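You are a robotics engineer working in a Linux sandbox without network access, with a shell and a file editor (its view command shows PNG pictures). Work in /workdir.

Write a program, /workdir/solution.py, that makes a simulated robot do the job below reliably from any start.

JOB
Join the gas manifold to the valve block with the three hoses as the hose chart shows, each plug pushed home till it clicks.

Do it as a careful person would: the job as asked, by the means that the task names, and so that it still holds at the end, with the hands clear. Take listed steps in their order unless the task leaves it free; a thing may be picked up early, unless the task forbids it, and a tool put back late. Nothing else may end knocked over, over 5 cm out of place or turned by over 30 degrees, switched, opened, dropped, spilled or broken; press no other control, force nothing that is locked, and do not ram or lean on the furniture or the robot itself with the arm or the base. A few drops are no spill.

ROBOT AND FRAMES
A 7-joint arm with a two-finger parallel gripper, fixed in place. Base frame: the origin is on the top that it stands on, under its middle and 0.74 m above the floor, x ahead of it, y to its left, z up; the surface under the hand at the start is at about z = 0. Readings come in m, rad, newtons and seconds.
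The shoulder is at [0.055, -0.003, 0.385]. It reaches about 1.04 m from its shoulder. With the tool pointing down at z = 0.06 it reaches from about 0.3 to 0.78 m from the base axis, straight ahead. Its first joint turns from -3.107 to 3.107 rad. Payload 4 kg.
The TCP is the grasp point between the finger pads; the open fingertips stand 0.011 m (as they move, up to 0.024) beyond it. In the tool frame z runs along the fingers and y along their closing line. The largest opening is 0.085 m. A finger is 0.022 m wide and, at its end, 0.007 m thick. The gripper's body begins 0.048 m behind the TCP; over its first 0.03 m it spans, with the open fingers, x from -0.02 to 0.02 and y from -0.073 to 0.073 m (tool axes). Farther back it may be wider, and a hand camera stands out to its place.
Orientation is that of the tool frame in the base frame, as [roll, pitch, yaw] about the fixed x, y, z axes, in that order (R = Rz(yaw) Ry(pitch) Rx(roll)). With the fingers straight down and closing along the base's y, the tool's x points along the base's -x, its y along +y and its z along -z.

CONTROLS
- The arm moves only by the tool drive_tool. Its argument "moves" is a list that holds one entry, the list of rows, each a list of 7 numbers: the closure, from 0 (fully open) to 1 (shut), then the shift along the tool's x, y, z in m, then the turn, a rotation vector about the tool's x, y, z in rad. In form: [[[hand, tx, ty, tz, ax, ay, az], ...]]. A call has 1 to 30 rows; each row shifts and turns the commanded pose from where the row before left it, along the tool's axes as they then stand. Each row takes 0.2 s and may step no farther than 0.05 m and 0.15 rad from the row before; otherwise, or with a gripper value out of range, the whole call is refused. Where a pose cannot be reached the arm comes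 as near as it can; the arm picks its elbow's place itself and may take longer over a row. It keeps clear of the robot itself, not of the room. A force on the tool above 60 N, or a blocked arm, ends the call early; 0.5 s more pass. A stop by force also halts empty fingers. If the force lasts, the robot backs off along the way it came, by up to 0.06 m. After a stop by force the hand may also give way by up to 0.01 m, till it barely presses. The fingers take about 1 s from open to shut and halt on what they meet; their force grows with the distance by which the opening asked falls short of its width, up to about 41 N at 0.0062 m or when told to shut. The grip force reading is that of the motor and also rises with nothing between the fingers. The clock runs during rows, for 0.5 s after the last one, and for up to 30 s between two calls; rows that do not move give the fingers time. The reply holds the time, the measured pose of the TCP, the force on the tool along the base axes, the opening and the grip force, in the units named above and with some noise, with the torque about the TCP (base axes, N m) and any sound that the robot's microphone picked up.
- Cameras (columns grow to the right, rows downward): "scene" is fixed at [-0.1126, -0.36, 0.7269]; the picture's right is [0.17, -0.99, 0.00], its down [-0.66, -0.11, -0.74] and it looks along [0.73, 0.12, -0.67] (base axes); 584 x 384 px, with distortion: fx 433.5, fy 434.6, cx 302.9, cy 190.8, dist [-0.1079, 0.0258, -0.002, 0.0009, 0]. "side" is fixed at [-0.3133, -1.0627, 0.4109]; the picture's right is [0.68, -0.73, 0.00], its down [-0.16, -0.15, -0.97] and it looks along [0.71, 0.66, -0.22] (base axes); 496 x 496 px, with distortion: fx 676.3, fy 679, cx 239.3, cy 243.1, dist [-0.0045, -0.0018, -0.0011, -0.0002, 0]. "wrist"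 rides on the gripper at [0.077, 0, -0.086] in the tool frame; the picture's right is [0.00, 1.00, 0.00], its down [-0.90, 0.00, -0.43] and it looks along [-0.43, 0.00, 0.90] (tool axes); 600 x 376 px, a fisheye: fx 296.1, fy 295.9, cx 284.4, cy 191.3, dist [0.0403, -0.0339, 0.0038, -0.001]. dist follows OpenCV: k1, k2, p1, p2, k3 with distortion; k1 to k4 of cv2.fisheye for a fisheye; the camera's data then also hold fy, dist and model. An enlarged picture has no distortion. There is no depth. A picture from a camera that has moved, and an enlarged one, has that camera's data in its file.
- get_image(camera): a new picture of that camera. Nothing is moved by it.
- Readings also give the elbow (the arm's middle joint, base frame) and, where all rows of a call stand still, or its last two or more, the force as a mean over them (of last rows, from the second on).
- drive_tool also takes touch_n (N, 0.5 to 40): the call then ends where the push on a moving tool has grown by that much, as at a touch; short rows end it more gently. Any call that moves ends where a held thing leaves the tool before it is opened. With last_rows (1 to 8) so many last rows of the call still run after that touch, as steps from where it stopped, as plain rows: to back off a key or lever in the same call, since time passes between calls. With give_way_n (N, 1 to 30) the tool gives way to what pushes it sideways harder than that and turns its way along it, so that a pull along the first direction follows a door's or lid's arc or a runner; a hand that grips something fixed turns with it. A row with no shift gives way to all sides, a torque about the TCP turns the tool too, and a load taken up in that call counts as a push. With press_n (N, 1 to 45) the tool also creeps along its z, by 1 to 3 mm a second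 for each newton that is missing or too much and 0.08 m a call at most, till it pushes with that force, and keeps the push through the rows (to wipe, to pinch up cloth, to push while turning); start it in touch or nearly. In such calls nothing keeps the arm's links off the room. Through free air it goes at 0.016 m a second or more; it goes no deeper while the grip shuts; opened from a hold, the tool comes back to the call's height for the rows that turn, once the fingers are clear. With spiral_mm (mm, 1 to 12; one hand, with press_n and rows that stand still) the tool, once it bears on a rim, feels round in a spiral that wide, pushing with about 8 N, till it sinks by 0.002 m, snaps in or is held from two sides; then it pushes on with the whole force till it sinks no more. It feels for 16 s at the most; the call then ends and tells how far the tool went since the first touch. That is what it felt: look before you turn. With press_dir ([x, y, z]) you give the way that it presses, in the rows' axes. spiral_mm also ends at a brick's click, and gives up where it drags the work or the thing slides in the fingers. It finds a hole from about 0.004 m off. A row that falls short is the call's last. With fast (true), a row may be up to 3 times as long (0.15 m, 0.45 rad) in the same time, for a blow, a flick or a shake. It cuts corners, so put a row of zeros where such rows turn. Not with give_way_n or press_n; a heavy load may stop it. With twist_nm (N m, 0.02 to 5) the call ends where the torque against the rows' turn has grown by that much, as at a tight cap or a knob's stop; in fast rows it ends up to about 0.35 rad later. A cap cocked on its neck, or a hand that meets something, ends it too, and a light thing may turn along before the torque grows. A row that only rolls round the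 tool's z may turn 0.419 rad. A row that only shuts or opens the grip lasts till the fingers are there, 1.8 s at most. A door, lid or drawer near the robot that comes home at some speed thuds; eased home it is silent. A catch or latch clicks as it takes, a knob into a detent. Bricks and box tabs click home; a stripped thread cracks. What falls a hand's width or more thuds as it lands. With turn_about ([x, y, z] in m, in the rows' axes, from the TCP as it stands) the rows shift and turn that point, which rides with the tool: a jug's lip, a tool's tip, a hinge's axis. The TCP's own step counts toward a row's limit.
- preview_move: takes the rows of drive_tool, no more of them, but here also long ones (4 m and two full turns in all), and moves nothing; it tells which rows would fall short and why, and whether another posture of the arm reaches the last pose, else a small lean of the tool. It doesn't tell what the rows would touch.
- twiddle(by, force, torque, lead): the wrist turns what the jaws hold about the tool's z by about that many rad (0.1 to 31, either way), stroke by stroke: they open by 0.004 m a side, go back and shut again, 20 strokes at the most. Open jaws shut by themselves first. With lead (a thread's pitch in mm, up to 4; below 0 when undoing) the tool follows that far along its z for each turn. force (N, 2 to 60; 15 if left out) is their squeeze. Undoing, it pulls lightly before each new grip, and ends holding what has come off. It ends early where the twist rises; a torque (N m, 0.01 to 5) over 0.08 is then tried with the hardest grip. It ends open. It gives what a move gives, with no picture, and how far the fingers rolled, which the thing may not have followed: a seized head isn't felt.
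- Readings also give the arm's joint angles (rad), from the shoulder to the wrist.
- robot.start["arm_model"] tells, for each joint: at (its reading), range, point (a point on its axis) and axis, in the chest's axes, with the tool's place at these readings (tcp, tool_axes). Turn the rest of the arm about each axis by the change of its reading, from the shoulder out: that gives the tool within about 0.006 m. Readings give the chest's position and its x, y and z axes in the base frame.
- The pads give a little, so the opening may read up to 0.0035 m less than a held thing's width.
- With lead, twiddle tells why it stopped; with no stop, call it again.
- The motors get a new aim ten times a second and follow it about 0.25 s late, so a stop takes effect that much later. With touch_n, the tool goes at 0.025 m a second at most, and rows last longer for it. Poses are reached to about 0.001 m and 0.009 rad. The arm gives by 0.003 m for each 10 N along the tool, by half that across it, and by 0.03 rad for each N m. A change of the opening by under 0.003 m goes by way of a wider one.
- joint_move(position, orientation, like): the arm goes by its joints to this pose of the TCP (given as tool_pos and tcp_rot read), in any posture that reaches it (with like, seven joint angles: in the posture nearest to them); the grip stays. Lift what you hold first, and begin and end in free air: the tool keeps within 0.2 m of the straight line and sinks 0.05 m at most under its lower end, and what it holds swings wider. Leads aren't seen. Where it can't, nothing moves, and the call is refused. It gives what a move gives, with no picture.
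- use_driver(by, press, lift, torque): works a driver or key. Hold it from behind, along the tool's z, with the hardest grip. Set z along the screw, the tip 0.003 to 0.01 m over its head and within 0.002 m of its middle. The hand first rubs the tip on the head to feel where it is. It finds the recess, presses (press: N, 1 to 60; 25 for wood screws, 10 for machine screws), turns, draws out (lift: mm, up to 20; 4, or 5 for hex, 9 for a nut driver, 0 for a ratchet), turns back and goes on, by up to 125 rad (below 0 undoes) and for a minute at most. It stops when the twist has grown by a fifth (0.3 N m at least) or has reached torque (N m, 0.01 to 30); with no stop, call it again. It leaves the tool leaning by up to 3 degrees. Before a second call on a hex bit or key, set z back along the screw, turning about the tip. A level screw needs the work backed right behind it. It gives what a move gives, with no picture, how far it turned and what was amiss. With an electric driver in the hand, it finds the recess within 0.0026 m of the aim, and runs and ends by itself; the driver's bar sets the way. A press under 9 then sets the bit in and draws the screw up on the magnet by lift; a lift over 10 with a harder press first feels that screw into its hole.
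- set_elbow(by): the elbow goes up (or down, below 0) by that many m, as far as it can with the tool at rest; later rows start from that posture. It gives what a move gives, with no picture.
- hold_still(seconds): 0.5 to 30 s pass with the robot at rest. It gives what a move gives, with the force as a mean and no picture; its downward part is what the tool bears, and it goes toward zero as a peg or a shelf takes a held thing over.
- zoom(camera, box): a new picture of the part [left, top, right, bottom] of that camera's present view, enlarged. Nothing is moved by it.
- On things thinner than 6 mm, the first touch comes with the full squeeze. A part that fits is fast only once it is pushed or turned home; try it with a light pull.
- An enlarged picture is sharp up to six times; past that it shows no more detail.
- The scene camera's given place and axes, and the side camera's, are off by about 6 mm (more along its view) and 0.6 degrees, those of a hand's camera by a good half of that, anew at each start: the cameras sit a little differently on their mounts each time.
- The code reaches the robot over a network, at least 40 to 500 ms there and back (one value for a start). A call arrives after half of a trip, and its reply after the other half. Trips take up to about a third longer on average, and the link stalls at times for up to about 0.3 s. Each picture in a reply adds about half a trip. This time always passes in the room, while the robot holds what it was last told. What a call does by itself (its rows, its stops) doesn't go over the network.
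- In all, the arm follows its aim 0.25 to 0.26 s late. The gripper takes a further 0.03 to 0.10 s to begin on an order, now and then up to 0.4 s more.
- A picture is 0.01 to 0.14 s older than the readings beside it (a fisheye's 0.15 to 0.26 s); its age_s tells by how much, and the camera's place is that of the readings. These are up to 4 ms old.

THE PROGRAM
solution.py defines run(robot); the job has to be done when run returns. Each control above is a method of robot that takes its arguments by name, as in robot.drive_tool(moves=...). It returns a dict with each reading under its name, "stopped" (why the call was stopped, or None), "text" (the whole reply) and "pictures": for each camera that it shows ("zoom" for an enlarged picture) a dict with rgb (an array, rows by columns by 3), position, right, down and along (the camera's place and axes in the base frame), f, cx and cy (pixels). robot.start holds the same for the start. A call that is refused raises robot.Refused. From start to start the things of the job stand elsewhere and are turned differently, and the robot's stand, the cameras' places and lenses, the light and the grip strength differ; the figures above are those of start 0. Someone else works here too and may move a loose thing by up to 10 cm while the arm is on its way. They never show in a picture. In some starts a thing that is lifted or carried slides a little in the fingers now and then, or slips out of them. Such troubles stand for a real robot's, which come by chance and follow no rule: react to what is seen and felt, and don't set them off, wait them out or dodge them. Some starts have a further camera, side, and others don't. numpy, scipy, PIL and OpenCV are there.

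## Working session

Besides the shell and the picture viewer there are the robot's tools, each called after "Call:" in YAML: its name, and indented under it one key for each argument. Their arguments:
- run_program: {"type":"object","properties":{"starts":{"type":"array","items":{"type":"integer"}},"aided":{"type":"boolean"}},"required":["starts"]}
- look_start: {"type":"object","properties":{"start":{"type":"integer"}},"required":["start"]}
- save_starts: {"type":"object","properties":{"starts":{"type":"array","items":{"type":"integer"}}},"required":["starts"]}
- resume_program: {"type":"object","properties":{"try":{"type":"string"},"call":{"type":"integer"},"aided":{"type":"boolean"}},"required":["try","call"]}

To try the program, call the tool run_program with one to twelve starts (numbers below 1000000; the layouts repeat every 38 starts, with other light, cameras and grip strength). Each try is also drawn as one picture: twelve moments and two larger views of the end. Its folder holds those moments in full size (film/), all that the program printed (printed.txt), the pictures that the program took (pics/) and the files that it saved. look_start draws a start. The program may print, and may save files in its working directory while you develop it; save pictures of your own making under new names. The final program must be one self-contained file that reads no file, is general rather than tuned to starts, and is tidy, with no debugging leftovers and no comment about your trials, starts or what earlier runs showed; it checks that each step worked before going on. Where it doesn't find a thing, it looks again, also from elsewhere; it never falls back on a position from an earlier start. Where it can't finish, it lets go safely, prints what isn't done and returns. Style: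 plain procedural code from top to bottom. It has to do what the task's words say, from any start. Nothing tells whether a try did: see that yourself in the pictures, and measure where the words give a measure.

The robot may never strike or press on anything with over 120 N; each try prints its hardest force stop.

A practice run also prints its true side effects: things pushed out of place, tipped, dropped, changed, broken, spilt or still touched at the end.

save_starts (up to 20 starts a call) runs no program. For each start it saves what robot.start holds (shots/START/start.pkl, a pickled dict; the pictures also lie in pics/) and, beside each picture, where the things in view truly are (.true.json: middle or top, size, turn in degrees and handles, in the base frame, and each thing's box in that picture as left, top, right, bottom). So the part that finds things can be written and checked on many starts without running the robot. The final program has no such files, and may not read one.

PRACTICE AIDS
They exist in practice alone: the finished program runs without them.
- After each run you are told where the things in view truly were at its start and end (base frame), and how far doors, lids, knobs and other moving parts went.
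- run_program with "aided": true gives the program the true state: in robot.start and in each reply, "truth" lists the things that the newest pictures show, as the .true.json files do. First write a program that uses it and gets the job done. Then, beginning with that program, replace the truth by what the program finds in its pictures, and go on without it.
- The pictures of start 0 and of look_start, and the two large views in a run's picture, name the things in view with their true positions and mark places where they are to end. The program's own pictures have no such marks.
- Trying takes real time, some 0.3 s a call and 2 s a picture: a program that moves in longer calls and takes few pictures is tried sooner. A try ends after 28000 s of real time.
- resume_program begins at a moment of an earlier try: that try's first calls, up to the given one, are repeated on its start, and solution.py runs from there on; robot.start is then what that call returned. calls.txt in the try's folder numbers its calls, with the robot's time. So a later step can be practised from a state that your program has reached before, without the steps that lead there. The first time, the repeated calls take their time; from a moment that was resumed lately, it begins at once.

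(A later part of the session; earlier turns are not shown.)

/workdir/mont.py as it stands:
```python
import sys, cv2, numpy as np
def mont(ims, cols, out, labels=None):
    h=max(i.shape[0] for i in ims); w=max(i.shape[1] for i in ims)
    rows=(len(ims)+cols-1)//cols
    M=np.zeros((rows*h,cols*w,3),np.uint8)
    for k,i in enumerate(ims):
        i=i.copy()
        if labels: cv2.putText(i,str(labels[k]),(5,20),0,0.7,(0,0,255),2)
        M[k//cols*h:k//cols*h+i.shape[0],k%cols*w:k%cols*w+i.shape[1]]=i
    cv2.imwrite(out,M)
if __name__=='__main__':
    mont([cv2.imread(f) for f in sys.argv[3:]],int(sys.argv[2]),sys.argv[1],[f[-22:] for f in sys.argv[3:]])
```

Call:
run_program:
  starts: [185,202,198,182,181,194,171,172,173,174,175,176]

```text
start 185: the program ran to its end; ended at 518 s after 278 calls; force stops 0; side effects: none; picture: runs/047_start185/film.png
truly, at the start (base frame, m): blue hose middle [0.506, 0.587, 0.003]; blue plug middle [0.407, 0.483, 0.009], turned 117.0 degrees; blue plug middle [0.363, 0.572, 0.009], turned 116.0 degrees; black hose middle [0.423, 0.224, 0.004]; black plug middle [0.279, 0.232, 0.009], turned 67.0 degrees; black plug middle [0.319, 0.324, 0.009], turned 67.0 degrees; yellow hose middle [0.426, 0.452, 0.004]; yellow plug middle [0.287, 0.414, 0.009], turned 85.0 degrees; yellow plug middle [0.296, 0.514, 0.009], turned 85.0 degrees; hose chart middle [-0.034, 0.444, 0.161], turned 86.0 degrees
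truly, at the end (base frame, m): blue hose middle [0.308, 0.43, 0.027]; blue plug middle [0.191, 0.285, 0.045], turned 91.0 degrees; blue plug middle [0.192, 0.575, 0.045], turned 89.0 degrees; black hose middle [0.322, 0.43, 0.024]; black plug middle [0.192, 0.34, 0.045], turned 90.0 degrees; black plug middle [0.192, 0.52, 0.045], turned 89.0 degrees; yellow hose middle [0.316, 0.512, 0.023]; yellow plug middle [0.191, 0.395, 0.045], turned 91.0 degrees; yellow plug middle [0.192, 0.629, 0.045], turned 88.0 degrees; hose chart middle [-0.034, 0.444, 0.161], turned 86.0 degrees
All six plugs are home.
takes 6 failed 0 parks 0 shifts 2 pushes 6 surveys 8 contorted 0 port looks 6

start 202: the program ran to its end; ended at 431 s after 233 calls; force stops 0; side effects: none; picture: runs/047_start202/film.png
truly, at the start (base frame, m): blue hose middle [0.252, -0.667, 0.004]; blue plug middle [0.352, -0.562, 0.009], turned -64.0 degrees; blue plug middle [0.396, -0.652, 0.009], turned -64.0 degrees; black hose middle [0.042, -0.415, 0.004]; black plug middle [0.041, -0.271, 0.009], turned -20.0 degrees; black plug middle [0.135, -0.304, 0.009], turned -20.0 degrees; yellow hose middle [0.112, -0.626, 0.004]; yellow plug middle [0.132, -0.483, 0.009], turned -28.0 degrees; yellow plug middle [0.22, -0.53, 0.009], turned -28.0 degrees; hose chart middle [0.438, -0.242, 0.161], turned -40.0 degrees
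truly, at the end (base frame, m): blue hose middle [0.204, -0.496, 0.03]; blue plug middle [0.173, -0.302, 0.045], turned -43.0 degrees; blue plug middle [0.377, -0.506, 0.045], turned -46.0 degrees; black hose middle [0.181, -0.494, 0.023]; black plug middle [0.211, -0.34, 0.045], turned -45.0 degrees; black plug middle [0.338, -0.468, 0.045], turned -45.0 degrees; yellow hose middle [0.232, -0.53, 0.026]; yellow plug middle [0.25, -0.379, 0.045], turned -45.0 degrees; yellow plug middle [0.416, -0.545, 0.045], turned -47.0 degrees; hose chart middle [0.438, -0.242, 0.161], turned -40.0 degrees
All six plugs are home.
takes 6 failed 0 parks 1 shifts 0 pushes 6 surveys 7 contorted 0 port looks 6

start 198: the program ran to its end; ended at 595 s after 279 calls; force stops 0; side effects: none; picture: runs/047_start198/film.png
truly, at the start (base frame, m): blue hose middle [0.566, 0.593, 0.004]; blue plug middle [0.422, 0.604, 0.009], turned 65.0 degrees; blue plug middle [0.464, 0.695, 0.009], turned 65.0 degrees; black hose middle [0.108, 0.232, 0.004]; black plug middle [0.012, 0.34, 0.009], turned 21.0 degrees; black plug middle [0.105, 0.376, 0.009], turned 21.0 degrees; yellow hose middle [0.316, 0.361, 0.004]; yellow plug middle [0.217, 0.466, 0.009], turned 23.0 degrees; yellow plug middle [0.309, 0.505, 0.009], turned 23.0 degrees
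truly, at the end (base frame, m): blue hose middle [0.316, 0.449, 0.027]; blue plug middle [0.125, 0.42, 0.045], turned 46.0 degrees; blue plug middle [0.329, 0.625, 0.045], turned 43.0 degrees; black hose middle [0.329, 0.442, 0.027]; black plug middle [0.164, 0.459, 0.045], turned 46.0 degrees; black plug middle [0.291, 0.586, 0.045], turned 45.0 degrees; yellow hose middle [0.349, 0.478, 0.027]; yellow plug middle [0.202, 0.498, 0.045], turned 44.0 degrees; yellow plug middle [0.368, 0.663, 0.045], turned 44.0 degrees; hose chart middle [0.13, 0.751, 0.161], turned 49.0 degrees
All six plugs are home.
takes 6 failed 0 parks 1 shifts 0 pushes 6 surveys 7 contorted 1 port looks 6

start 182: the program ran to its end; ended at 596 s after 291 calls; force stops 0; side effects: none; picture: runs/047_start182/film.png
truly, at the start (base frame, m): blue hose middle [0.797, -0.255, 0.004]; blue plug middle [0.724, -0.131, 0.009], turned 10.0 degrees; blue plug middle [0.823, -0.113, 0.009], turned 10.0 degrees; black hose middle [0.243, -0.203, 0.004]; black plug middle [0.29, -0.066, 0.009], turned -39.0 degrees; black plug middle [0.367, -0.129, 0.009], turned -39.0 degrees; yellow hose middle [0.504, -0.31, 0.004]; yellow plug middle [0.4, -0.21, 0.009], turned 26.0 degrees; yellow plug middle [0.49, -0.166, 0.009], turned 26.0 degrees; hose chart middle [0.521, 0.184, 0.161], turned 0.0 degrees
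truly, at the end (base frame, m): blue hose middle [0.53, -0.156, 0.022]; blue plug middle [0.385, -0.041, 0.045], turned 0.0 degrees; blue plug middle [0.675, -0.041, 0.045], turned 0.0 degrees; black hose middle [0.55, -0.165, 0.023]; black plug middle [0.44, -0.041, 0.045], turned 0.0 degrees; black plug middle [0.62, -0.041, 0.045], turned 0.0 degrees; yellow hose middle [0.601, -0.165, 0.029]; yellow plug middle [0.495, -0.041, 0.045], turned 0.0 degrees; yellow plug middle [0.729, -0.041, 0.045], turned -2.0 degrees; hose chart middle [0.521, 0.184, 0.161], turned 0.0 degrees
All six plugs are home.
takes 6 failed 0 parks 1 shifts 1 pushes 6 surveys 8 contorted 1 port looks 6

start 181: the program ran to its end; ended at 681 s after 379 calls; force stops 1, the hardest at 60 N; side effects: none; picture: runs/047_start181/film.png
truly, at the start (base frame, m): blue hose middle [0.764, -0.03, 0.006]; blue plug middle [0.765, 0.115, 0.009], turned -19.0 degrees; blue plug middle [0.857, 0.079, 0.009], turned -21.0 degrees; black hose middle [0.309, 0.034, 0.004]; black plug middle [0.32, 0.178, 0.009], turned -25.0 degrees; black plug middle [0.411, 0.136, 0.009], turned -25.0 degrees; yellow hose middle [0.687, -0.081, 0.006]; yellow plug middle [0.57, 0.004, 0.009], turned 34.0 degrees; yellow plug middle [0.653, 0.057, 0.01], turned 37.0 degrees
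truly, at the end (base frame, m): blue hose middle [0.596, 0.053, 0.034]; blue plug middle [0.436, 0.158, 0.045], turned 3.0 degrees; blue plug middle [0.724, 0.158, 0.045], turned -1.0 degrees; black hose middle [0.556, 0.06, 0.031]; black plug middle [0.49, 0.159, 0.045], turned 0.0 degrees; black plug middle [0.669, 0.158, 0.045], turned -3.0 degrees; yellow hose middle [0.66, 0.039, 0.023]; yellow plug middle [0.545, 0.159, 0.045], turned -1.0 degrees; yellow plug middle [0.78, 0.158, 0.045], turned -2.0 degrees; hose chart middle [0.657, 0.39, 0.161], turned -3.0 degrees
All six plugs are home.
takes 10 failed 4 parks 1 shifts 1 pushes 6 surveys 12 contorted 1 port looks 6

start 194: the program ran to its end; ended at 772 s after 395 calls; force stops 0; side effects: none; picture: runs/047_start194/film.png
truly, at the start (base frame, m): blue hose middle [0.702, -0.32, 0.004]; blue plug middle [0.625, -0.198, 0.009], turned 12.0 degrees; blue plug middle [0.722, -0.177, 0.009], turned 12.0 degrees; black hose middle [0.418, -0.314, 0.004]; black plug middle [0.4, -0.171, 0.009], turned -13.0 degrees; black plug middle [0.498, -0.193, 0.009], turned -14.0 degrees; yellow hose middle [0.533, -0.26, 0.007]; yellow plug middle [0.446, -0.144, 0.01], turned 20.0 degrees; yellow plug middle [0.551, -0.114, 0.009], turned 12.0 degrees
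truly, at the end (base frame, m): blue hose middle [0.582, -0.209, 0.028]; blue plug middle [0.436, -0.092, 0.045], turned 2.0 degrees; blue plug middle [0.724, -0.092, 0.045], turned -2.0 degrees; black hose middle [0.606, -0.216, 0.021]; black plug middle [0.491, -0.092, 0.045], turned 2.0 degrees; black plug middle [0.67, -0.092, 0.045], turned 0.0 degrees; yellow hose middle [0.647, -0.213, 0.025]; yellow plug middle [0.545, -0.091, 0.045], turned 0.0 degrees; yellow plug middle [0.779, -0.092, 0.045], turned -2.0 degrees; hose chart middle [0.575, 0.128, 0.161], turned -1.0 degrees
All six plugs are home.
takes 6 failed 0 parks 0 shifts 6 pushes 6 surveys 12 contorted 0 port looks 9

start 171: the program ran to its end; ended at 466 s after 262 calls; force stops 0; side effects: none; picture: runs/047_start171/film.png
truly, at the start (base frame, m): blue hose middle [0.75, -0.414, 0.004]; blue plug middle [0.67, -0.294, 0.009], turned 13.0 degrees; blue plug middle [0.767, -0.271, 0.009], turned 13.0 degrees; black hose middle [0.425, -0.349, 0.004]; black plug middle [0.364, -0.218, 0.009], turned 5.0 degrees; black plug middle [0.464, -0.21, 0.009], turned 5.0 degrees; yellow hose middle [0.61, -0.334, 0.004]; yellow plug middle [0.522, -0.219, 0.009], turned 17.0 degrees; yellow plug middle [0.618, -0.19, 0.009], turned 17.0 degrees
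truly, at the end (base frame, m): blue hose middle [0.54, -0.257, 0.026]; blue plug middle [0.385, -0.141, 0.045], turned 1.0 degrees; blue plug middle [0.674, -0.142, 0.045], turned -2.0 degrees; black hose middle [0.545, -0.27, 0.026]; black plug middle [0.44, -0.142, 0.045], turned 1.0 degrees; black plug middle [0.62, -0.142, 0.045], turned -1.0 degrees; yellow hose middle [0.585, -0.26, 0.026]; yellow plug middle [0.495, -0.141, 0.045], turned -1.0 degrees; yellow plug middle [0.729, -0.142, 0.045], turned -1.0 degrees; hose chart middle [0.628, 0.096, 0.161], turned 3.0 degrees
All six plugs are home.
takes 6 failed 0 parks 1 shifts 1 pushes 6 surveys 8 contorted 0 port looks 6

start 172: the program ran to its end; ended at 568 s after 310 calls; force stops 0; side effects: none; picture: runs/047_start172/film.png
truly, at the start (base frame, m): blue hose middle [0.324, -0.684, 0.004]; blue plug middle [0.412, -0.57, 0.009], turned -58.0 degrees; blue plug middle [0.465, -0.655, 0.009], turned -58.0 degrees; black hose middle [0.101, -0.521, 0.004]; black plug middle [0.112, -0.377, 0.009], turned -25.0 degrees; black plug middle [0.203, -0.419, 0.009], turned -25.0 degrees; yellow hose middle [0.115, -0.608, 0.006]; yellow plug middle [0.115, -0.462, 0.009], turned -19.0 degrees; yellow plug middle [0.209, -0.499, 0.009], turned -21.0 degrees; hose chart middle [0.457, -0.223, 0.161], turned -46.0 degrees
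truly, at the end (base frame, m): blue hose middle [0.227, -0.522, 0.03]; blue plug middle [0.208, -0.337, 0.045], turned -44.0 degrees; blue plug middle [0.413, -0.542, 0.045], turned -46.0 degrees; black hose middle [0.219, -0.532, 0.022]; black plug middle [0.247, -0.376, 0.045], turned -45.0 degrees; black plug middle [0.374, -0.503, 0.045], turned -47.0 degrees; yellow hose middle [0.279, -0.584, 0.023]; yellow plug middle [0.286, -0.414, 0.045], turned -45.0 degrees; yellow plug middle [0.451, -0.581, 0.045], turned -46.0 degrees; hose chart middle [0.457, -0.223, 0.161], turned -46.0 degrees
All six plugs are home.
takes 6 failed 0 parks 0 shifts 2 pushes 6 surveys 8 contorted 0 port looks 17

start 173: the program ran to its end; ended at 635 s after 319 calls; force stops 0; side effects: none; picture: runs/047_start173/film.png
truly, at the start (base frame, m): blue hose middle [0.821, -0.183, 0.004]; blue plug middle [0.71, -0.091, 0.009], turned 30.0 degrees; blue plug middle [0.796, -0.041, 0.009], turned 30.0 degrees; black hose middle [0.422, -0.244, 0.004]; black plug middle [0.321, -0.141, 0.009], turned 24.0 degrees; black plug middle [0.412, -0.1, 0.009], turned 24.0 degrees; yellow hose middle [0.619, -0.212, 0.004]; yellow plug middle [0.507, -0.121, 0.009], turned 31.0 degrees; yellow plug middle [0.593, -0.07, 0.009], turned 31.0 degrees; hose chart middle [0.436, 0.198, 0.161], turned -1.0 degrees
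truly, at the end (base frame, m): blue hose middle [0.48, -0.159, 0.03]; blue plug middle [0.335, -0.041, 0.045], turned 0.0 degrees; blue plug middle [0.625, -0.042, 0.045], turned -1.0 degrees; black hose middle [0.48, -0.171, 0.023]; black plug middle [0.39, -0.041, 0.045], turned 0.0 degrees; black plug middle [0.57, -0.042, 0.045], turned -1.0 degrees; yellow hose middle [0.56, -0.166, 0.023]; yellow plug middle [0.445, -0.041, 0.045], turned 0.0 degrees; yellow plug middle [0.679, -0.042, 0.045], turned -2.0 degrees; hose chart middle [0.436, 0.198, 0.161], turned -1.0 degrees
All six plugs are home.
takes 6 failed 0 parks 0 shifts 2 pushes 6 surveys 8 contorted 0 port looks 6

start 174: the program ran to its end; ended at 469 s after 214 calls; force stops 0; side effects: none; picture: runs/047_start174/film.png
truly, at the start (base frame, m): blue hose middle [0.754, -0.338, 0.004]; blue plug middle [0.676, -0.216, 0.009], turned 12.0 degrees; blue plug middle [0.774, -0.195, 0.009], turned 12.0 degrees; black hose middle [0.316, -0.339, 0.004]; black plug middle [0.288, -0.198, 0.009], turned -9.0 degrees; black plug middle [0.387, -0.214, 0.009], turned -9.0 degrees; yellow hose middle [0.587, -0.269, 0.004]; yellow plug middle [0.539, -0.133, 0.009], turned -1.0 degrees; yellow plug middle [0.639, -0.134, 0.009], turned -1.0 degrees; hose chart middle [0.584, 0.137, 0.161], turned 2.0 degrees
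truly, at the end (base frame, m): blue hose middle [0.479, -0.207, 0.023]; blue plug middle [0.335, -0.091, 0.045], turned 0.0 degrees; blue plug middle [0.625, -0.091, 0.045], turned -1.0 degrees; black hose middle [0.481, -0.221, 0.024]; black plug middle [0.39, -0.091, 0.045], turned 1.0 degrees; black plug middle [0.57, -0.091, 0.045], turned -1.0 degrees; yellow hose middle [0.56, -0.216, 0.024]; yellow plug middle [0.445, -0.091, 0.045], turned 0.0 degrees; yellow plug middle [0.68, -0.091, 0.045], turned 0.0 degrees; hose chart middle [0.584, 0.137, 0.161], turned 2.0 degrees
All six plugs are home.
takes 6 failed 0 parks 1 shifts 0 pushes 6 surveys 7 contorted 0 port looks 6

start 175: the program ran to its end; ended at 428 s after 218 calls; force stops 0; side effects: none; picture: runs/047_start175/film.png
truly, at the start (base frame, m): blue hose middle [0.756, -0.135, 0.004]; blue plug middle [0.734, 0.01, 0.009], turned -10.0 degrees; blue plug middle [0.83, -0.015, 0.009], turned -10.0 degrees; black hose middle [0.473, -0.124, 0.004]; black plug middle [0.378, -0.016, 0.009], turned 21.0 degrees; black plug middle [0.472, 0.02, 0.009], turned 21.0 degrees; yellow hose middle [0.689, -0.151, 0.008]; yellow plug middle [0.571, -0.08, 0.009], turned 39.0 degrees; yellow plug middle [0.617, -0.029, 0.009], turned 50.0 degrees
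truly, at the end (base frame, m): blue hose middle [0.591, -0.057, 0.026]; blue plug middle [0.436, 0.059, 0.045], turned 2.0 degrees; blue plug middle [0.724, 0.059, 0.045], turned -2.0 degrees; black hose middle [0.595, -0.07, 0.026]; black plug middle [0.49, 0.059, 0.045], turned 1.0 degrees; black plug middle [0.67, 0.059, 0.045], turned -1.0 degrees; yellow hose middle [0.635, -0.059, 0.027]; yellow plug middle [0.545, 0.059, 0.045], turned -1.0 degrees; yellow plug middle [0.779, 0.059, 0.045], turned -2.0 degrees; hose chart middle [0.642, 0.292, 0.161], turned 5.0 degrees
All six plugs are home.
takes 6 failed 0 parks 0 shifts 1 pushes 6 surveys 7 contorted 0 port looks 6

start 176: the program ran to its end; ended at 679 s after 308 calls; force stops 0; side effects: none; picture: runs/047_start176/film.png
truly, at the start (base frame, m): blue hose middle [0.7, -0.147, 0.005]; blue plug middle [0.616, -0.023, 0.01], turned 19.0 degrees; blue plug middle [0.718, -0.009, 0.01], turned 17.0 degrees; black hose middle [0.614, 0.033, 0.006]; black plug middle [0.509, 0.131, 0.009], turned 27.0 degrees; black plug middle [0.597, 0.177, 0.009], turned 26.0 degrees; yellow hose middle [0.693, -0.033, 0.004]; yellow plug middle [0.61, 0.086, 0.009], turned 16.0 degrees; yellow plug middle [0.707, 0.11, 0.009], turned 15.0 degrees; hose chart middle [0.614, 0.408, 0.161], turned 1.0 degrees
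truly, at the end (base frame, m): blue hose middle [0.58, 0.041, 0.03]; blue plug middle [0.435, 0.159, 0.045], turned 1.0 degrees; blue plug middle [0.725, 0.158, 0.045], turned -2.0 degrees; black hose middle [0.577, 0.029, 0.023]; black plug middle [0.49, 0.158, 0.045], turned 0.0 degrees; black plug middle [0.67, 0.159, 0.045], turned 0.0 degrees; yellow hose middle [0.663, 0.034, 0.023]; yellow plug middle [0.545, 0.159, 0.045], turned 0.0 degrees; yellow plug middle [0.78, 0.158, 0.045], turned -1.0 degrees; hose chart middle [0.614, 0.408, 0.161], turned 1.0 degrees
All six plugs are home.
takes 7 failed 1 parks 0 shifts 2 pushes 6 surveys 9 contorted 0 port looks 6
```

```bash
cd /workdir && python3 summ.py 047 && cut -c1-200 runs/047_start181/log.txt
```

```text
047_start171 yel>AIR(-0.04,0.09,17) PARK@87:yel(0.06,0.05,-11) to(-0.00,0.09,-14)c0.19 bla>PRE(-0.09,0.08,-0) SHIFT@194:yel(0.04,0.03,-5)o0.041 f0.959 to(-0.00,0.09,-14)c0.17 bla>NIT(-0.18,0.09,41) blu>OXY(0.11,0.17,13) blu>PLA(0.11,0.15,-59) yel>SHI(0.03,0.07,-20)
047_start172 out-2.4/0.19 yel>SHI(-0.06,0.13,24) out-4.1/0.21 yel>AIR(-0.12,0.17,66) out-2.4/0.20 bla>PRE(-0.12,0.07,20) out-2.4/0.20 bla>NIT(-0.21,0.11,52) out-2.5/0.19 SHIFT@288:blu(0.14,0.03,-14)o0.041 f0.126 to(-0.00,0.09,30)c0.36 blu>OXY(-0.00,0.09,29) SHIFT@396:blu(0.11,0.06,-33)o0.053 f0.947 to(0.01,0.09,-36)c0.47 blu>PLA(0.01,0.09,-36) out1.2/0.57 touch@512
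047_start173 yel>AIR(0.00,0.09,31) yel>SHI(0.08,0.04,-8) bla>PRE(-0.10,0.07,24) bla>NIT(-0.18,0.11,48) SHIFT@366:blu(0.20,0.06,30)o0.027 f0.973 to(-0.19,0.09,71)c0.53 blu>OXY(-0.19,0.09,65) SHIFT@494:blu(0.16,0.13,-59)o-0.016 f1.016 to(0.01,0.09,-36)c0.47 blu>PLA(0.01,0.09,-36)
047_start174 yel>AIR(0.03,0.06,-1) bla>PRE(-0.12,0.14,-9) bla>NIT(-0.21,0.11,54) blu>OXY(0.17,0.14,12) PARK@281:yel(0.13,0.05,-39) to(-0.00,0.09,-14)c0.22 blu>PLA(0.12,0.14,-65) yel>SHI(0.03,0.06,-16)
047_start175 yel>AIR(-0.04,0.15,39) bla>PRE(-0.14,0.05,21) bla>NIT(-0.21,0.09,50) blu>OXY(0.13,0.06,-10) blu>PLA(0.12,0.11,-53) SHIFT@309:yel(0.03,0.03,-6)o0.041 f0.114 to(-0.00,0.09,-14)c0.17 yel>SHI(0.00,0.08,-13)
047_start176 bla>NIT(-0.10,0.04,27) yel>SHI(0.10,0.06,15) blu>PLA(0.12,0.15,6) yel>AIR(-0.01,0.09,20) touch@274 FAILED@274[False 0.032] SHIFT@323:blu(-0.05,0.19,56)o0.071 f0.929 to(-0.18,0.13,58)c0.37 blu>OXY(-0.18,0.13,58) SHIFT@474:bla(-0.01,-0.02,13)o0.053 f0.156 to(0.05,0.09,-34)c0.27 touch@502 yel>AIR(-0.02,0.09,36) bla>PRE(0.04,0.06,-36)
047_start181 yel>AIR(-0.04,0.17,34) PARK@106:yel(0.07,0.05,-4) to(-0.00,0.09,-14)c0.20 bla>PRE(-0.20,0.04,-25) bla>NIT(-0.20,0.05,36) yel>SHI(0.02,0.08,-1) blu>OXY(0.14,0.08,-48) blu>PLA(0.20,0.14,-74) PERCH0.016 FAILED@414[False 0.0002] blu>PLA(0.20,0.12,-67) PERCH0.017 FAILED@453[False 0.0] blu>PLA(0.20,0.12,-70) PERCH0.016 FAILED@487[False 0.0] blu>PLA(0.20,0.11,-70) PERCH0.016 HARD@523 FAILED@523[False 0.0] cont@540 SHIFT@559:blu(0.21,0.12,-72)o-0.028 f0.123 to(0.01,0.12,-41)c0.51 blu>PLA(0.13,0.07,-32)
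047_start182 PARK@57:yel(-0.16,0.18,26) to(-0.22,0.24,55)c0.43 bla>PRE(-0.19,0.10,-39) blu>OXY(0.17,0.10,10) yel>SHI(-0.07,0.14,18) bla>NIT(-0.07,0.08,53) cont@382 SHIFT@393:yel(-0.15,0.10,54)o0.101 f0.060 touch@407 to(-0.15,0.21,80)c0.56 touch@424 yel>AIR(-0.21,0.19,79) blu>PLA(0.12,0.12,-63) COV
047_start185 HARD@1 yel>SHI(0.06,0.12,-5) SHIFT@103:blu(0.05,0.21,18)o-0.028 f1.028 to(0.01,0.09,33)c0.41 bla>PRE(-0.14,0.14,-23) bla>NIT(-0.21,0.10,51) blu>OXY(0.00,0.10,10) yel>AIR(-0.05,0.08,43) SHIFT@397:blu(0.17,0.12,-68)o-0.016 f0.195 to(0.11,0.11,-52)c0.45 blu>PLA(0.13,0.09,-45)
047_start194 out11.7/0.20 bla>PRE(-0.11,0.12,-13) out11.7/0.21 yel>SHI(-0.06,0.04,22) blu>OXY(0.02,0.12,12) SHIFT@247:yel(-0.14,0.06,41)o-0.008 f0.193 touch@253 NOHOSE SHIFT@288:blu(0.05,0.05,-29)o0.027 f0.973 to(-0.00,0.09,-35)c0.63 SHIFT@345:yel(-0.14,0.06,41)o0.089 f0.054 to(-0.06,0.09,43)c0.45 SHIFT@410:blu(0.08,0.09,-38)o0.047 f0.953 touch@426 to(-0.12,0.20,-33)c0.65 blu>PLA(-0.09,0.23,-80) SHIFT@536:yel(-0.05,0.08,34)o-0.016 f0.141 to(-0.00,0.09,35)c0.21 bla>NIT(-0.05,0.13,42) out14.2/0.22 SHIFT@644:yel(-0.07,0.02,-24)o0.053 f0.126 to(-0.02,0.09,37)c0.13 THUD@686 yel>AIR(-0.06,0.04,-1) PERCH0.017
047_start198 yel>AIR(-0.08,0.05,-22) PARK@147:yel(0.04,0.07,-12) to(-0.00,0.09,-14)c0.18 bla>PRE(-0.22,0.03,-24) cont@208 bla>NIT(-0.19,0.06,38) blu>OXY(0.17,0.09,20) blu>PLA(0.12,0.10,-49) yel>SHI(0.02,0.07,-15)
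047_start202 yel>AIR(-0.07,0.17,16) PARK@90:bla(-0.20,0.04,25) to(-0.00,0.09,-31)c0.31 bla>NIT(-0.29,0.08,38) blu>OXY(0.14,0.07,-19) blu>PLA(0.12,0.12,-57) yel>SHI(0.06,0.08,-24) bla>PRE(0.04,0.04,-14)
cal [-2.   5.6  2.6] [ 0.26 -0.51  0.1 ] 0.52
37 survey 1 (4 views) yel(0.05 0.11) l1.00 c1.6 yel(-0.04 0.17) l1.00 c0.6 bla(-0.29 -0.00) l0.90 c5.1 bla(-0.19 0.04) l0.99 c1.8 blu(0.16 0.06) l1.00 c3.4 blu(0.25 0.09) l1.00 c9.1
42 close l1.00 0.64/0.54 yellow uv(-0.036 0.167) h34 fit 0.64 #1
42 take yellow to AIR cost 0.00 open 0.036 yellow uv(-0.036 0.167) h34 fit 0.64 #2
49 hover yellow uv(-0.036 0.167) h34 fit 0.68 #3
68 hand yellow uv(-0.063 0.058) h1 fit 0.67 d(0.8 -0.3 0.4) r(2 -2 0) gap 0.0209 #4
   77 * snap | stopped in row 5: it sank and bears again, or is held from two sides;  | f1 
77 push AIR clicked True left -1.7: stopped in row 5: it sank and bears agai
96 survey 2 (4 views) yel(0.08 0.06) l0.99 c3.5 bla(-0.19 0.04) l0.99 c1.8 bla(-0.29 -0.00) l0.89 c5.1 blu(0.17 0.05) l1.00 c7.4 blu(0.24 0.11) l1.00 c5.2
101 close l0.92 0.62/0.51 black uv(-0.197 0.038) h-25 fit 0.62 #5
106 close l1.00 0.61/0.53 yellow uv(0.075 0.054) h-4 fit 0.61 #6
106 park cost 0.00 yellow uv(0.075 0.054) h-4 fit 0.61 #7
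112 hover yellow uv(0.075 0.053) h-3 fit 0.66 #8
124 clear cost 0.20 pinned None yellow uv(-0.000 0.090) h-14 fit 0.66
157 survey 3 (4 views) yel(0.01 0.07) l0.99 c2.8 bla(-0.29 -0.00) l0.91 c5.1 bla(-0.20 0.04) l0.96 c0.8 blu(0.20 0.15) l1.00 c5.1 blu(0.13 0.08) l1.00 c7.2
161 close l0.93 0.62/0.51 black uv(-0.197 0.038) h-25 fit 0.62 #9
161 take black to PREFLOW cost 0.00 open 0.036 black uv(-0.197 0.038) h-25 fit 0.62 #10
167 hover black uv(-0.197 0.036) h-25 fit 0.71 #11
199 hand black uv(0.063 0.056) h-0 fit 0.65 d(0.9 -0.5 0.4) r(-2 -3 -0) gap 0.0210 #12
   209 * snap | stopped in row 5: it sank and bears again, or is held from two sides;  | f2 
209 push PREFLOW clicked True left -1.4: stopped in row 5: it sank and bears agai
222 survey 4 (2 views) yel(0.01 0.08) l1.00 c2.8 bla(-0.20 0.05) l0.80 c0.0 blu(0.13 0.08) l1.00 c5.5 blu(0.20 0.15) l0.99 c5.1
226 close l0.96 0.62/0.51 black uv(-0.200 0.053) h36 fit 0.62 #13
226 take black to NITROGEN cost 0.00 open 0.036 black uv(-0.200 0.053) h36 fit 0.62 #14
232 hover black uv(-0.202 0.052) h36 fit 0.71 #15
251 hand black uv(-0.119 0.059) h0 fit 0.66 d(0.8 -0.4 0.6) r(-0 1 0) gap 0.0209 #16
   262 * snap | stopped in row 5: it sank and bears again, or is held from two sides;  | f3 
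262 push NITROGEN clicked True left -2.3: stopped in row 5: it sank and bears agai
275 survey 5 (2 views) yel(0.02 0.08) l1.00 c2.8 blu(0.20 0.15) l1.00 c5.1 blu(0.13 0.08) l1.00 c4.9
279 close l1.00 0.62/0.54 yellow uv(0.017 0.076) h-1 fit 0.62 #17
279 take yellow to SHIELD cost 0.00 open 0.036 yellow uv(0.017 0.076) h-1 fit 0.62 #18
285 hover yellow uv(0.016 0.075) h-1 fit 0.66 #19
308 hand yellow uv(0.173 0.056) h-1 fit 0.67 d(-0.2 -0.5 0.9) r(7 -2 -0) gap 0.0206 #20
   318 * snap | stopped in row 5: it sank and bears again, or is held from two sides;  | f3 
318 push SHIELD clicked True left -2.0: stopped in row 5: it sank and bears agai
332 survey 6 (2 views) blu(0.20 0.15) l1.00 c5.1 blu(0.14 0.08) l1.00 c1.2
336 close l1.00 0.60/0.49 blue uv(0.135 0.076) h-48 fit 0.60 #21
336 take blue to OXYGEN cost 0.00 open 0.036 blue uv(0.135 0.076) h-48 fit 0.60 #22
341 hover blue uv(0.135 0.075) h-48 fit 0.70 #23
371 hand blue uv(-0.173 0.055) h-0 fit 0.68 d(4.7 -0.5 -0.0) r(-1 -3 -0) gap 0.0206 #24
   379 * snap | stopped in row 5: it sank and bears again, or is held from two sides;  | f2 
379 push OXYGEN clicked True left 0.2: stopped in row 5: it sank and bears agai
393 survey 7 (2 views) blu(0.20 0.14) l0.97 c0.0
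399 close l1.00 0.63/0.52 blue uv(0.200 0.145) h-74 fit 0.63 #25
399 take blue to PLASMA cost 0.05 open 0.038 blue uv(0.200 0.145) h-74 fit 0.63 #26
405 hover blue uv(0.201 0.143) h-74 fit 0.71 #27
405 perched 0.016
   414 *  | stopped in row 1: the held thing left the tool; the commanded pose is  | f0 
414 failed: hold False gap 0.0002 stopped stopped in row 1: the held thing left the tool; the commanded pose is now the measured one
432 survey 8 (2 views) blu(0.20 0.12) l1.00 c0.0
436 close l1.00 0.64/0.52 blue uv(0.196 0.119) h-67 fit 0.64 #28
436 take blue to PLASMA cost 0.02 open 0.036 blue uv(0.196 0.119) h-67 fit 0.64 #29
442 hover blue uv(0.196 0.117) h-67 fit 0.71 #30
442 perched 0.017
453 failed: hold False gap 0.0 stopped None
471 survey 9 (2 views) blu(0.20 0.12) l1.00 c1.0
475 close l1.00 0.64/0.52 blue uv(0.199 0.117) h-70 fit 0.64 #31
475 take blue to PLASMA cost 0.05 open 0.037 blue uv(0.199 0.117) h-70 fit 0.64 #32
480 hover blue uv(0.199 0.115) h-70 fit 0.71 #33
480 perched 0.016
487 failed: hold False gap 0.0 stopped None
504 survey 10 (2 views) blu(0.20 0.11) l1.00 c1.0
509 close l1.00 0.63/0.52 blue uv(0.200 0.107) h-70 fit 0.63 #34
509 take blue to PLASMA cost 0.03 open 0.033 blue uv(0.200 0.107) h-70 fit 0.63 #35
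514 hover blue uv(0.201 0.105) h-70 fit 0.70 #36
514 perched 0.016
   523 *  | stopped in row 1: the force on the tool passed its limit at 60 N (the  | f1 
523 failed: hold False gap 0.0 stopped stopped in row 1: the force on the tool passed its limit at 60 N (the readings are from after the stop); the commanded pose is now the measured one
540 contorted [1.138, 0.881, 1.426, 1.768, -0.616, 1.201, -1.169] twist -1.73
551 survey 11 (2 views) blu(0.21 0.11) l1.00 c2.0
555 close l1.00 0.64/0.52 blue uv(0.208 0.116) h-72 fit 0.64 #37
559 shift cost 1.30 over -0.028 blue uv(0.208 0.116) h-72 fit 0.64 #38
559 free 0.123
574 clear cost 0.51 pinned False blue uv(0.010 0.120) h-41 fit 0.64
608 survey 12 (2 views) blu(0.13 0.07) l1.00 c0.2
612 close l1.00 0.60/0.47 blue uv(0.131 0.072) h-32 fit 0.60 #39
612 take blue to PLASMA cost 0.04 open 0.032 blue uv(0.131 0.072) h-32 fit 0.60 #40
617 hover blue uv(0.131 0.071) h-33 fit 0.69 #41
633 hand blue uv(0.118 0.054) h-0 fit 0.68 d(1.1 -0.3 0.5) r(-0 -0 -0) gap 0.0208 #42
   640 * snap | stopped in row 5: it sank and bears again, or is held from two sides;  | f1 
640 push PLASMA clicked True left -0.9: stopped in row 5: it sank and bears agai
650 port tint 1.00 out 0.5 blue uv(-0.171 0.015) h3 fit 0.62 #43
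656 port tint 1.00 out -0.0 black uv(-0.117 0.014) h-0 fit 0.64 #44
661 port tint 1.00 out -0.6 yellow uv(-0.063 0.013) h0 fit 0.56 #45
666 port tint 1.00 out 0.6 black uv(0.061 0.013) h-3 fit 0.63 #46
671 port tint 1.00 out 0.4 blue uv(0.117 0.012) h-1 fit 0.64 #47
676 port tint 1.00 out 0.3 yellow uv(0.172 0.012) h-1 fit 0.61 #48
```

```bash
cd /workdir && grep -A40 -m1 "port tint" runs/047_start172/log.txt | cut -c1-170; grep -B3 -A3 "failed" runs/047_start176/log.txt | cut -c1-170
```

```text
33 port tint 0.00 out -2.4 blue uv(0.119 0.011) h-1 fit 0.19 #1
39 close l0.96 0.65/0.55 yellow uv(-0.055 0.127) h24 fit 0.65 #2
39 take yellow to SHIELD cost 0.02 open 0.032 yellow uv(-0.055 0.127) h24 fit 0.65 #3
45 hover yellow uv(-0.056 0.126) h24 fit 0.71 #4
69 hand yellow uv(0.170 0.060) h1 fit 0.68 d(-0.8 0.8 1.3) r(0 0 0) gap 0.0209 #5
   80 * snap | stopped in row 5: it sank and bears again, or is held from two sides;  | f1 
80 push SHIELD clicked True left -0.9: stopped in row 5: it sank and bears agai
92 survey 2 (2 views) yel(-0.12 0.17) l0.63 c1.3 bla(-0.12 0.07) l0.85 c1.7 bla(-0.21 0.11) l0.75 c6.1 blu(0.14 0.03) l1.00 c4.9 blu(0.23 0.06) l1.00 c9.1
97 port tint 0.00 out -4.1 blue uv(0.121 0.009) h-0 fit 0.21 #6
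104 close l0.81 0.64/0.55 yellow uv(-0.125 0.165) h66 fit 0.64 #7
104 take yellow to AIR cost 0.01 open 0.036 yellow uv(-0.125 0.165) h66 fit 0.64 #8
110 hover yellow uv(-0.126 0.165) h66 fit 0.73 #9
131 hand yellow uv(-0.064 0.059) h0 fit 0.65 d(-1.5 1.2 0.9) r(-2 -0 0) gap 0.0210 #10
   141 * snap | stopped in row 5: it sank and bears again, or is held from two sides;  | f2 
141 push AIR clicked True left -1.3: stopped in row 5: it sank and bears agai
154 survey 3 (2 views) bla(-0.12 0.07) l0.79 c0.7 bla(-0.21 0.11) l0.71 c5.1 blu(0.14 0.03) l1.00 c4.9 blu(0.23 0.06) l1.00 c9.1
158 port tint 0.00 out -2.4 blue uv(0.119 0.011) h-3 fit 0.20 #11
164 close l0.86 0.66/0.54 black uv(-0.117 0.075) h20 fit 0.66 #12
164 take black to PREFLOW cost 0.00 open 0.036 black uv(-0.117 0.075) h20 fit 0.66 #13
170 hover black uv(-0.117 0.074) h20 fit 0.72 #14
193 hand black uv(0.062 0.060) h0 fit 0.65 d(-0.8 1.5 0.6) r(-1 0 0) gap 0.0209 #15
   203 * snap | stopped in row 5: it sank and bears again, or is held from two sides;  | f2 
203 push PREFLOW clicked True left -1.8: stopped in row 5: it sank and bears agai
216 survey 4 (2 views) bla(-0.21 0.11) l0.67 c0.0 blu(0.14 0.03) l1.00 c5.1 blu(0.23 0.06) l1.00 c9.1
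221 port tint 0.00 out -2.4 blue uv(0.120 0.011) h0 fit 0.20 #16
227 close l0.97 0.65/0.52 black uv(-0.206 0.109) h52 fit 0.65 #17
227 take black to NITROGEN cost 0.00 open 0.036 black uv(-0.206 0.109) h52 fit 0.65 #18
233 hover black uv(-0.206 0.109) h53 fit 0.75 #19
250 hand black uv(-0.119 0.059) h-0 fit 0.66 d(-0.8 0.7 -0.3) r(-1 -1 -0) gap 0.0207 #20
   258 * snap | stopped in row 5: it sank and bears again, or is held from two sides;  | f1 
258 push NITROGEN clicked True left -1.4: stopped in row 5: it sank and bears agai
271 survey 5 (2 views) blu(0.14 0.03) l1.00 c4.9 blu(0.23 0.06) l1.00 c9.1
275 port tint 0.00 out -2.5 blue uv(0.119 0.011) h-2 fit 0.19 #21
280 close l1.00 0.66/0.54 blue uv(0.137 0.034) h-14 fit 0.66 #22
283 close l1.00 0.62/0.51 blue uv(0.234 0.057) h-13 fit 0.62 #23
288 shift cost 0.29 over 0.041 blue uv(0.137 0.034) h-14 fit 0.66 #24
288 free 0.126
304 clear cost 0.36 pinned False blue uv(-0.000 0.090) h30 fit 0.66
332 survey 6 (2 views) blu(0.23 0.05) l1.00 c4.6 blu(-0.00 0.09) l0.99 c0.7
336 close l0.99 0.66/0.55 blue uv(-0.002 0.090) h29 fit 0.66 #25
336 take blue to OXYGEN cost 0.00 open 0.036 blue uv(-0.002 0.090) h29 fit 0.66 #26
260 take yellow to AIR cost 0.58 open 0.032 yellow uv(-0.008 0.086) h20 fit 0.65 #14
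268 hover yellow uv(-0.009 0.085) h20 fit 0.67 #15
   274 *  | stopped in row 2: the force on the tool changed by as much as was aske | f2 
274 failed: hold False gap 0.032 stopped stopped in row 2: the force on the tool changed by as much as was asked; the commanded pose now lies on the row's line, as far al
296 survey 5 (3 views) yel(-0.01 0.08) l1.00 c1.8 bla(-0.01 -0.02) l0.52 c4.5 blu(-0.05 0.19) l0.98 c4.0
301 close l1.00 0.65/0.55 yellow uv(-0.009 0.085) h21 fit 0.65 #16
307 close l1.00 0.69/0.58 blue uv(-0.053 0.189) h56 fit 0.69 #17
```

```bash
cd /workdir && head -4 runs/047_start185/log.txt | cut -c1-250; head -8 runs/047_start185/replies.txt | cut -c1-260; echo; awk '$1>625 && $1<735' runs/047_start194/log.txt | cut -c1-170; awk '$1>640 && $1<700' runs/047_start194/replies.txt | cut -c1-170; echo; awk '$1>404 && $1<416 || $1>513 && $1<530' runs/047_start181/replies.txt | cut -c1-170; grep -h perched runs/0{3,4}*_start*/log.txt | wc -l;  grep -A2 perched runs/0{3,4}*_start*/log.txt | cut -c1-150
python3 - <<'E'
import cv2
from mont import mont
mont([cv2.imread(f'runs/047_start181/d{n:03d}.jpg') for n in (25,27,28,30,34,36)],3,'v/m.png')
E
```

```text
   1 *  | stopped in row 1: the arm was blocked (arm near the robot's body); the | f0 
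cal [-2.1  1.6 -1.3] [ 0.1  -0.17  0.01] 0.22
33 survey 1 (2 views) yel(0.06 0.12) l1.00 c0.9 yel(-0.04 0.11) l1.00 c1.0 bla(-0.13 0.14) l0.94 c2.8 bla(-0.23 0.10) l0.96 c5.1 blu(0.11 0.19) l0.92 c1.0 blu(0.03 0.23) l0.96 c5.1
37 close l1.00 0.61/0.53 yellow uv(0.056 0.119) h-5 fit 0.61 #1
0.0 p[-0.078, 0.368, 0.394] f[-0.0, 0.0, 1.0] g0.0853 j[1.5, 0.27, -0.55, 1.63, 0.14, 1.28, 1.07] |  | None
0.8 p[-0.078, 0.368, 0.394] f[-0.0, -0.0, -0.0] g0.0853 j[1.5, 0.27, -0.55, 1.63, 0.14, 1.28, 1.06] |  | stopped in row 1: the arm was blocked (arm near the robot's body); the commanded pose is now the measured one
7.5 p[0.337, 0.439, 0.43] f[-0.0, 0.0, -0.0] g0.0853 j[1.1, 0.55, 0.28, 1.05, -0.23, 1.62, -0.95] |  | None
9.1 p[0.337, 0.441, 0.377] f[0.0, -1.0, -1.0] g0.0853 j[1.11, 0.57, 0.28, 1.19, -0.23, 1.46, -0.94] |  | None
10.0 p[0.337, 0.441, 0.377] f[0.0, 0.0, -0.0] g0.0853 j[1.11, 0.57, 0.28, 1.19, -0.23, 1.46, -0.94] |  | None
12.7 p[0.235, 0.582, 0.18] f[-2.0, 1.0, -1.0] g0.0853 j[1.26, 0.99, 0.15, 1.02, -0.29, 1.25, -0.86] |  | None
13.6 p[0.235, 0.582, 0.18] f[0.0, -0.0, -0.0] g0.0853 j[1.26, 0.99, 0.15, 1.02, -0.29, 1.25, -0.86] |  | None
16.6 p[0.326, 0.473, 0.202] f[0.0, 0.0, 1.0] g0.0853 j[0.84, 0.83, 0.12, 1.44, -0.68, 1.12, -0.97] |  | None

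630 survey 11 (2 views) yel(-0.07 0.03) l0.86 c4.0
635 port tint 1.00 out 14.2 yellow uv(-0.063 0.027) h-1 fit 0.22 #42
640 close l0.99 0.43/0.38 yellow uv(-0.065 0.023) h-24 fit 0.43 #43
644 shift cost 0.80 over 0.053 yellow uv(-0.065 0.023) h-24 fit 0.43 #44
644 free 0.126
660 clear cost 0.13 pinned False yellow uv(-0.020 0.090) h37 fit 0.43
   686 * thud | None | f1 
694 survey 12 (2 views) yel(-0.06 0.04) l1.00 c0.1
697 close l1.00 0.47/0.40 yellow uv(-0.058 0.041) h-1 fit 0.47 #45
697 take yellow to AIR cost 0.13 open 0.036 yellow uv(-0.058 0.041) h-1 fit 0.47 #46
705 hover yellow uv(-0.058 0.038) h-0 fit 0.41 #47
705 perched 0.017
721 hand yellow uv(-0.062 0.057) h-1 fit 0.60 d(0.2 0.7 -4.2) r(-0 15 -1) gap 0.0207 #48
   729 * snap | stopped in row 5: it sank and bears again, or is held from two sides;  | f2 
729 push AIR clicked True left 0.8: stopped in row 5: it sank and bears agai
643.1 p[0.538, -0.11, 0.203] f[-1.0, 0.0, -0.0] g0.0854 j[-0.31, 0.77, -0.44, 1.55, 0.64, 1.11, -2.38] |  | None
644.0 p[0.538, -0.111, 0.203] f[0.0, -0.0, 0.0] g0.0854 j[-0.31, 0.77, -0.44, 1.55, 0.64, 1.11, -2.38] |  | None
647.9 p[0.522, -0.152, 0.09] f[0.0, -1.0, 0.0] g0.0221 j[-0.77, 0.98, -0.62, 1.67, 0.61, 0.72, -1.85] |  | None
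649.0 p[0.524, -0.154, 0.09] f[0.0, 0.0, 0.0] g0.0221 j[-0.77, 0.98, -0.62, 1.66, 0.61, 0.72, -1.84] |  | None
651.5 p[0.524, -0.154, 0.046] f[0.0, 0.0, -0.0] g0.0221 j[-0.73, 1.05, -0.56, 1.66, 0.64, 0.64, -1.86] |  | None
652.6 p[0.524, -0.154, 0.048] f[2.0, -0.0, 0.0] g0.0221 j[-0.73, 1.05, -0.56, 1.66, 0.64, 0.63, -1.86] |  | None
654.4 p[0.523, -0.153, 0.025] f[1.0, 0.0, 1.0] g0.0221 j[-0.72, 1.09, -0.54, 1.66, 0.67, 0.6, -1.88] |  | None
655.5 p[0.523, -0.154, 0.025] f[0.0, 1.0, 0.0] g0.0221 j[-0.72, 1.09, -0.54, 1.66, 0.67, 0.6, -1.88] |  | None
656.6 p[0.524, -0.155, 0.025] f[0.0, -0.0, 1.0] g0.0048 j[-0.72, 1.09, -0.54, 1.66, 0.67, 0.6, -1.87] |  | None
659.7 p[0.514, -0.207, 0.046] f[1.0, 1.0, 0.0] g0.0048 j[-0.85, 1.08, -0.59, 1.61, 0.66, 0.69, -1.75] |  | None
669.6 p[0.609, -0.195, 0.053] f[-1.0, 1.0, -0.0] g0.0048 j[-0.7, 1.26, -0.77, 1.16, 0.77, 1.1, -0.99] |  | None
671.9 p[0.622, -0.214, 0.027] f[0.0, 0.0, -0.0] g0.0048 j[-0.69, 1.35, -0.78, 1.04, 0.8, 1.13, -0.95] |  | None
677.5 p[0.622, -0.214, 0.028] f[0.0, 0.0, 0.0] g0.0172 j[-0.69, 1.35, -0.78, 1.03, 0.79, 1.15, -0.94] |  | None
678.6 p[0.623, -0.215, 0.047] f[-0.0, 1.0, -0.0] g0.0172 j[-0.69, 1.32, -0.78, 1.03, 0.77, 1.17, -0.93] |  | None
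680.1 p[0.622, -0.216, 0.047] f[0.0, 0.0, 0.0] g0.0598 j[-0.7, 1.32, -0.78, 1.03, 0.77, 1.17, -0.93] |  | None
686.5 p[0.622, -0.214, 0.184] f[-0.0, -1.0, 1.0] g0.0598 j[-0.7, 1.12, -0.84, 1.0, 0.68, 1.38, -0.89] | thud | None
689.1 p[0.738, -0.192, 0.274] f[0.0, 0.0, 0.0] g0.0850 j[-0.26, 1.12, -0.55, 0.53, 0.79, 1.55, -1.58] |  | None
690.0 p[0.738, -0.192, 0.274] f[1.0, -1.0, -0.0] g0.0850 j[-0.27, 1.12, -0.55, 0.53, 0.79, 1.55, -1.58] |  | None
692.8 p[0.474, -0.186, 0.275] f[0.0, 0.0, 0.0] g0.0850 j[-0.69, 0.54, -0.68, 1.78, 0.75, 1.04, -1.91] |  | None
693.7 p[0.474, -0.186, 0.275] f[0.0, -0.0, -1.0] g0.0850 j[-0.69, 0.54, -0.68, 1.78, 0.75, 1.04, -1.91] |  | None
696.2 p[0.546, -0.081, 0.154] f[-0.0, -0.0, 1.0] g0.0850 j[-0.34, 0.83, -0.57, 1.71, 0.93, 0.94, -2.23] |  | None
697.1 p[0.547, -0.081, 0.154] f[0.0, 0.0, -1.0] g0.0850 j[-0.34, 0.83, -0.57, 1.71, 0.93, 0.94, -2.23] |  | None

404.9 p[0.8, 0.022, 0.092] f[-0.0, -0.0, 1.0] g0.0376 j[-0.04, 1.23, -0.11, 0.78, 0.04, 0.94, -2.82] |  | None
407.7 p[0.794, 0.023, 0.056] f[-0.0, -0.0, -0.0] g0.0376 j[-0.03, 1.27, -0.09, 0.8, 0.04, 0.88, -2.83] |  | None
408.7 p[0.795, 0.021, 0.055] f[0.0, 0.0, -0.0] g0.0376 j[-0.03, 1.28, -0.1, 0.79, 0.03, 0.89, -2.82] |  | None
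409.7 p[0.795, 0.021, 0.056] f[0.0, -2.0, 0.0] g0.0376 j[-0.04, 1.27, -0.1, 0.81, 0.03, 0.87, -2.82] |  | None
411.5 p[0.794, 0.023, 0.033] f[-0.0, 0.0, 0.0] g0.0376 j[-0.03, 1.3, -0.09, 0.82, 0.03, 0.83, -2.82] |  | None
412.5 p[0.795, 0.021, 0.034] f[-2.0, -1.0, -1.0] g0.0376 j[-0.03, 1.31, -0.09, 0.78, 0.03, 0.87, -2.81] |  | None
414.2 p[0.794, 0.02, 0.032] f[0.0, 0.0, -0.0] g0.0002 j[-0.03, 1.31, -0.09, 0.78, 0.03, 0.87, -2.81] |  | stopped in row 1: the held thing left the tool; the commanded po
415.4 p[0.794, 0.02, 0.033] f[0.0, 1.0, 0.0] g0.0122 j[-0.03, 1.31, -0.09, 0.78, 0.03, 0.87, -2.81] |  | None
513.1 p[0.801, 0.056, 0.091] f[-0.0, -0.0, 1.0] g0.0337 j[0.25, 1.28, 0.65, 0.78, -0.79, 1.07, -2.49] |  | None
514.0 p[0.801, 0.056, 0.09] f[-1.0, 0.0, 0.0] g0.0337 j[0.25, 1.28, 0.65, 0.78, -0.79, 1.07, -2.49] |  | None
516.6 p[0.796, 0.057, 0.056] f[-1.0, 0.0, 1.0] g0.0337 j[0.25, 1.32, 0.62, 0.81, -0.8, 1.01, -2.46] |  | None
517.7 p[0.796, 0.055, 0.056] f[0.0, -0.0, 0.0] g0.0337 j[0.25, 1.32, 0.63, 0.81, -0.8, 1.0, -2.46] |  | None
518.7 p[0.796, 0.056, 0.056] f[-0.0, 0.0, 0.0] g0.0337 j[0.24, 1.32, 0.62, 0.8, -0.8, 1.01, -2.47] |  | None
520.5 p[0.796, 0.054, 0.033] f[1.0, -1.0, -0.0] g0.0337 j[0.24, 1.36, 0.62, 0.78, -0.8, 0.99, -2.47] |  | None
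521.5 p[0.797, 0.056, 0.034] f[0.0, 1.0, 1.0] g0.0337 j[0.24, 1.35, 0.61, 0.79, -0.81, 0.98, -2.46] |  | None
523.2 p[0.799, 0.057, 0.041] f[-1.0, 1.0, 0.0] g0.0000 j[0.24, 1.34, 0.61, 0.8, -0.81, 0.98, -2.46] |  | stopped in row 1: the force on the tool passed its limit at 60 N 
524.3 p[0.8, 0.057, 0.042] f[-1.0, 2.0, 1.0] g0.0118 j[0.24, 1.34, 0.61, 0.8, -0.81, 0.98, -2.46] |  | None
525.3 p[0.799, 0.057, 0.061] f[-0.0, -1.0, 0.0] g0.0118 j[0.25, 1.31, 0.62, 0.81, -0.8, 1.0, -2.47] |  | None
526.8 p[0.799, 0.057, 0.061] f[-0.0, 0.0, 1.0] g0.0602 j[0.25, 1.31, 0.62, 0.81, -0.8, 1.0, -2.47] |  | None
7
runs/037_start118/log.txt:700 perched 0.023
runs/037_start118/log.txt-710 covered
runs/037_start118/log.txt-723 hand black uv(-0.115 0.055) h1 fit 0.62 d(2.3 -0.1 -4.2) r(-11 0 1) gap 0.0198 #4
--
runs/038_start118/log.txt:1101 perched 0.020
runs/038_start118/log.txt-1119 hand yellow uv(-0.062 0.057) h3 fit 0.47 d(0.5 0.1 2.9) r(-28 -6 1) gap 0.0180 #15
runs/038_start118/log.txt-1142 push AIR clicked False left 13.8: None
--
runs/047_start181/log.txt:405 perched 0.016
runs/047_start181/log.txt-   414 *  | stopped in row 1: the held thing left the tool; the commanded pose is  | f0 
runs/047_start181/log.txt-414 failed: hold False gap 0.0002 stopped stopped in row 1: the held thing left the tool; the commanded pose is now the meas
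--
runs/047_start181/log.txt:442 perched 0.017
runs/047_start181/log.txt-453 failed: hold False gap 0.0 stopped None
runs/047_start181/log.txt-471 survey 9 (2 views) blu(0.20 0.12) l1.00 c1.0
--
runs/047_start181/log.txt:480 perched 0.016
runs/047_start181/log.txt-487 failed: hold False gap 0.0 stopped None
runs/047_start181/log.txt-504 survey 10 (2 views) blu(0.20 0.11) l1.00 c1.0
--
runs/047_start181/log.txt:514 perched 0.016
runs/047_start181/log.txt-   523 *  | stopped in row 1: the force on the tool passed its limit at 60 N (the  | f1 
runs/047_start181/log.txt-523 failed: hold False gap 0.0 stopped stopped in row 1: the force on the tool passed its limit at 60 N (the readings are fr
--
runs/047_start194/log.txt:705 perched 0.017
runs/047_start194/log.txt-721 hand yellow uv(-0.062 0.057) h-1 fit 0.60 d(0.2 0.7 -4.2) r(-0 15 -1) gap 0.0207 #48
runs/047_start194/log.txt-   729 * snap | stopped in row 5: it sank and bears again, or is held from two sides;  | f2 
```

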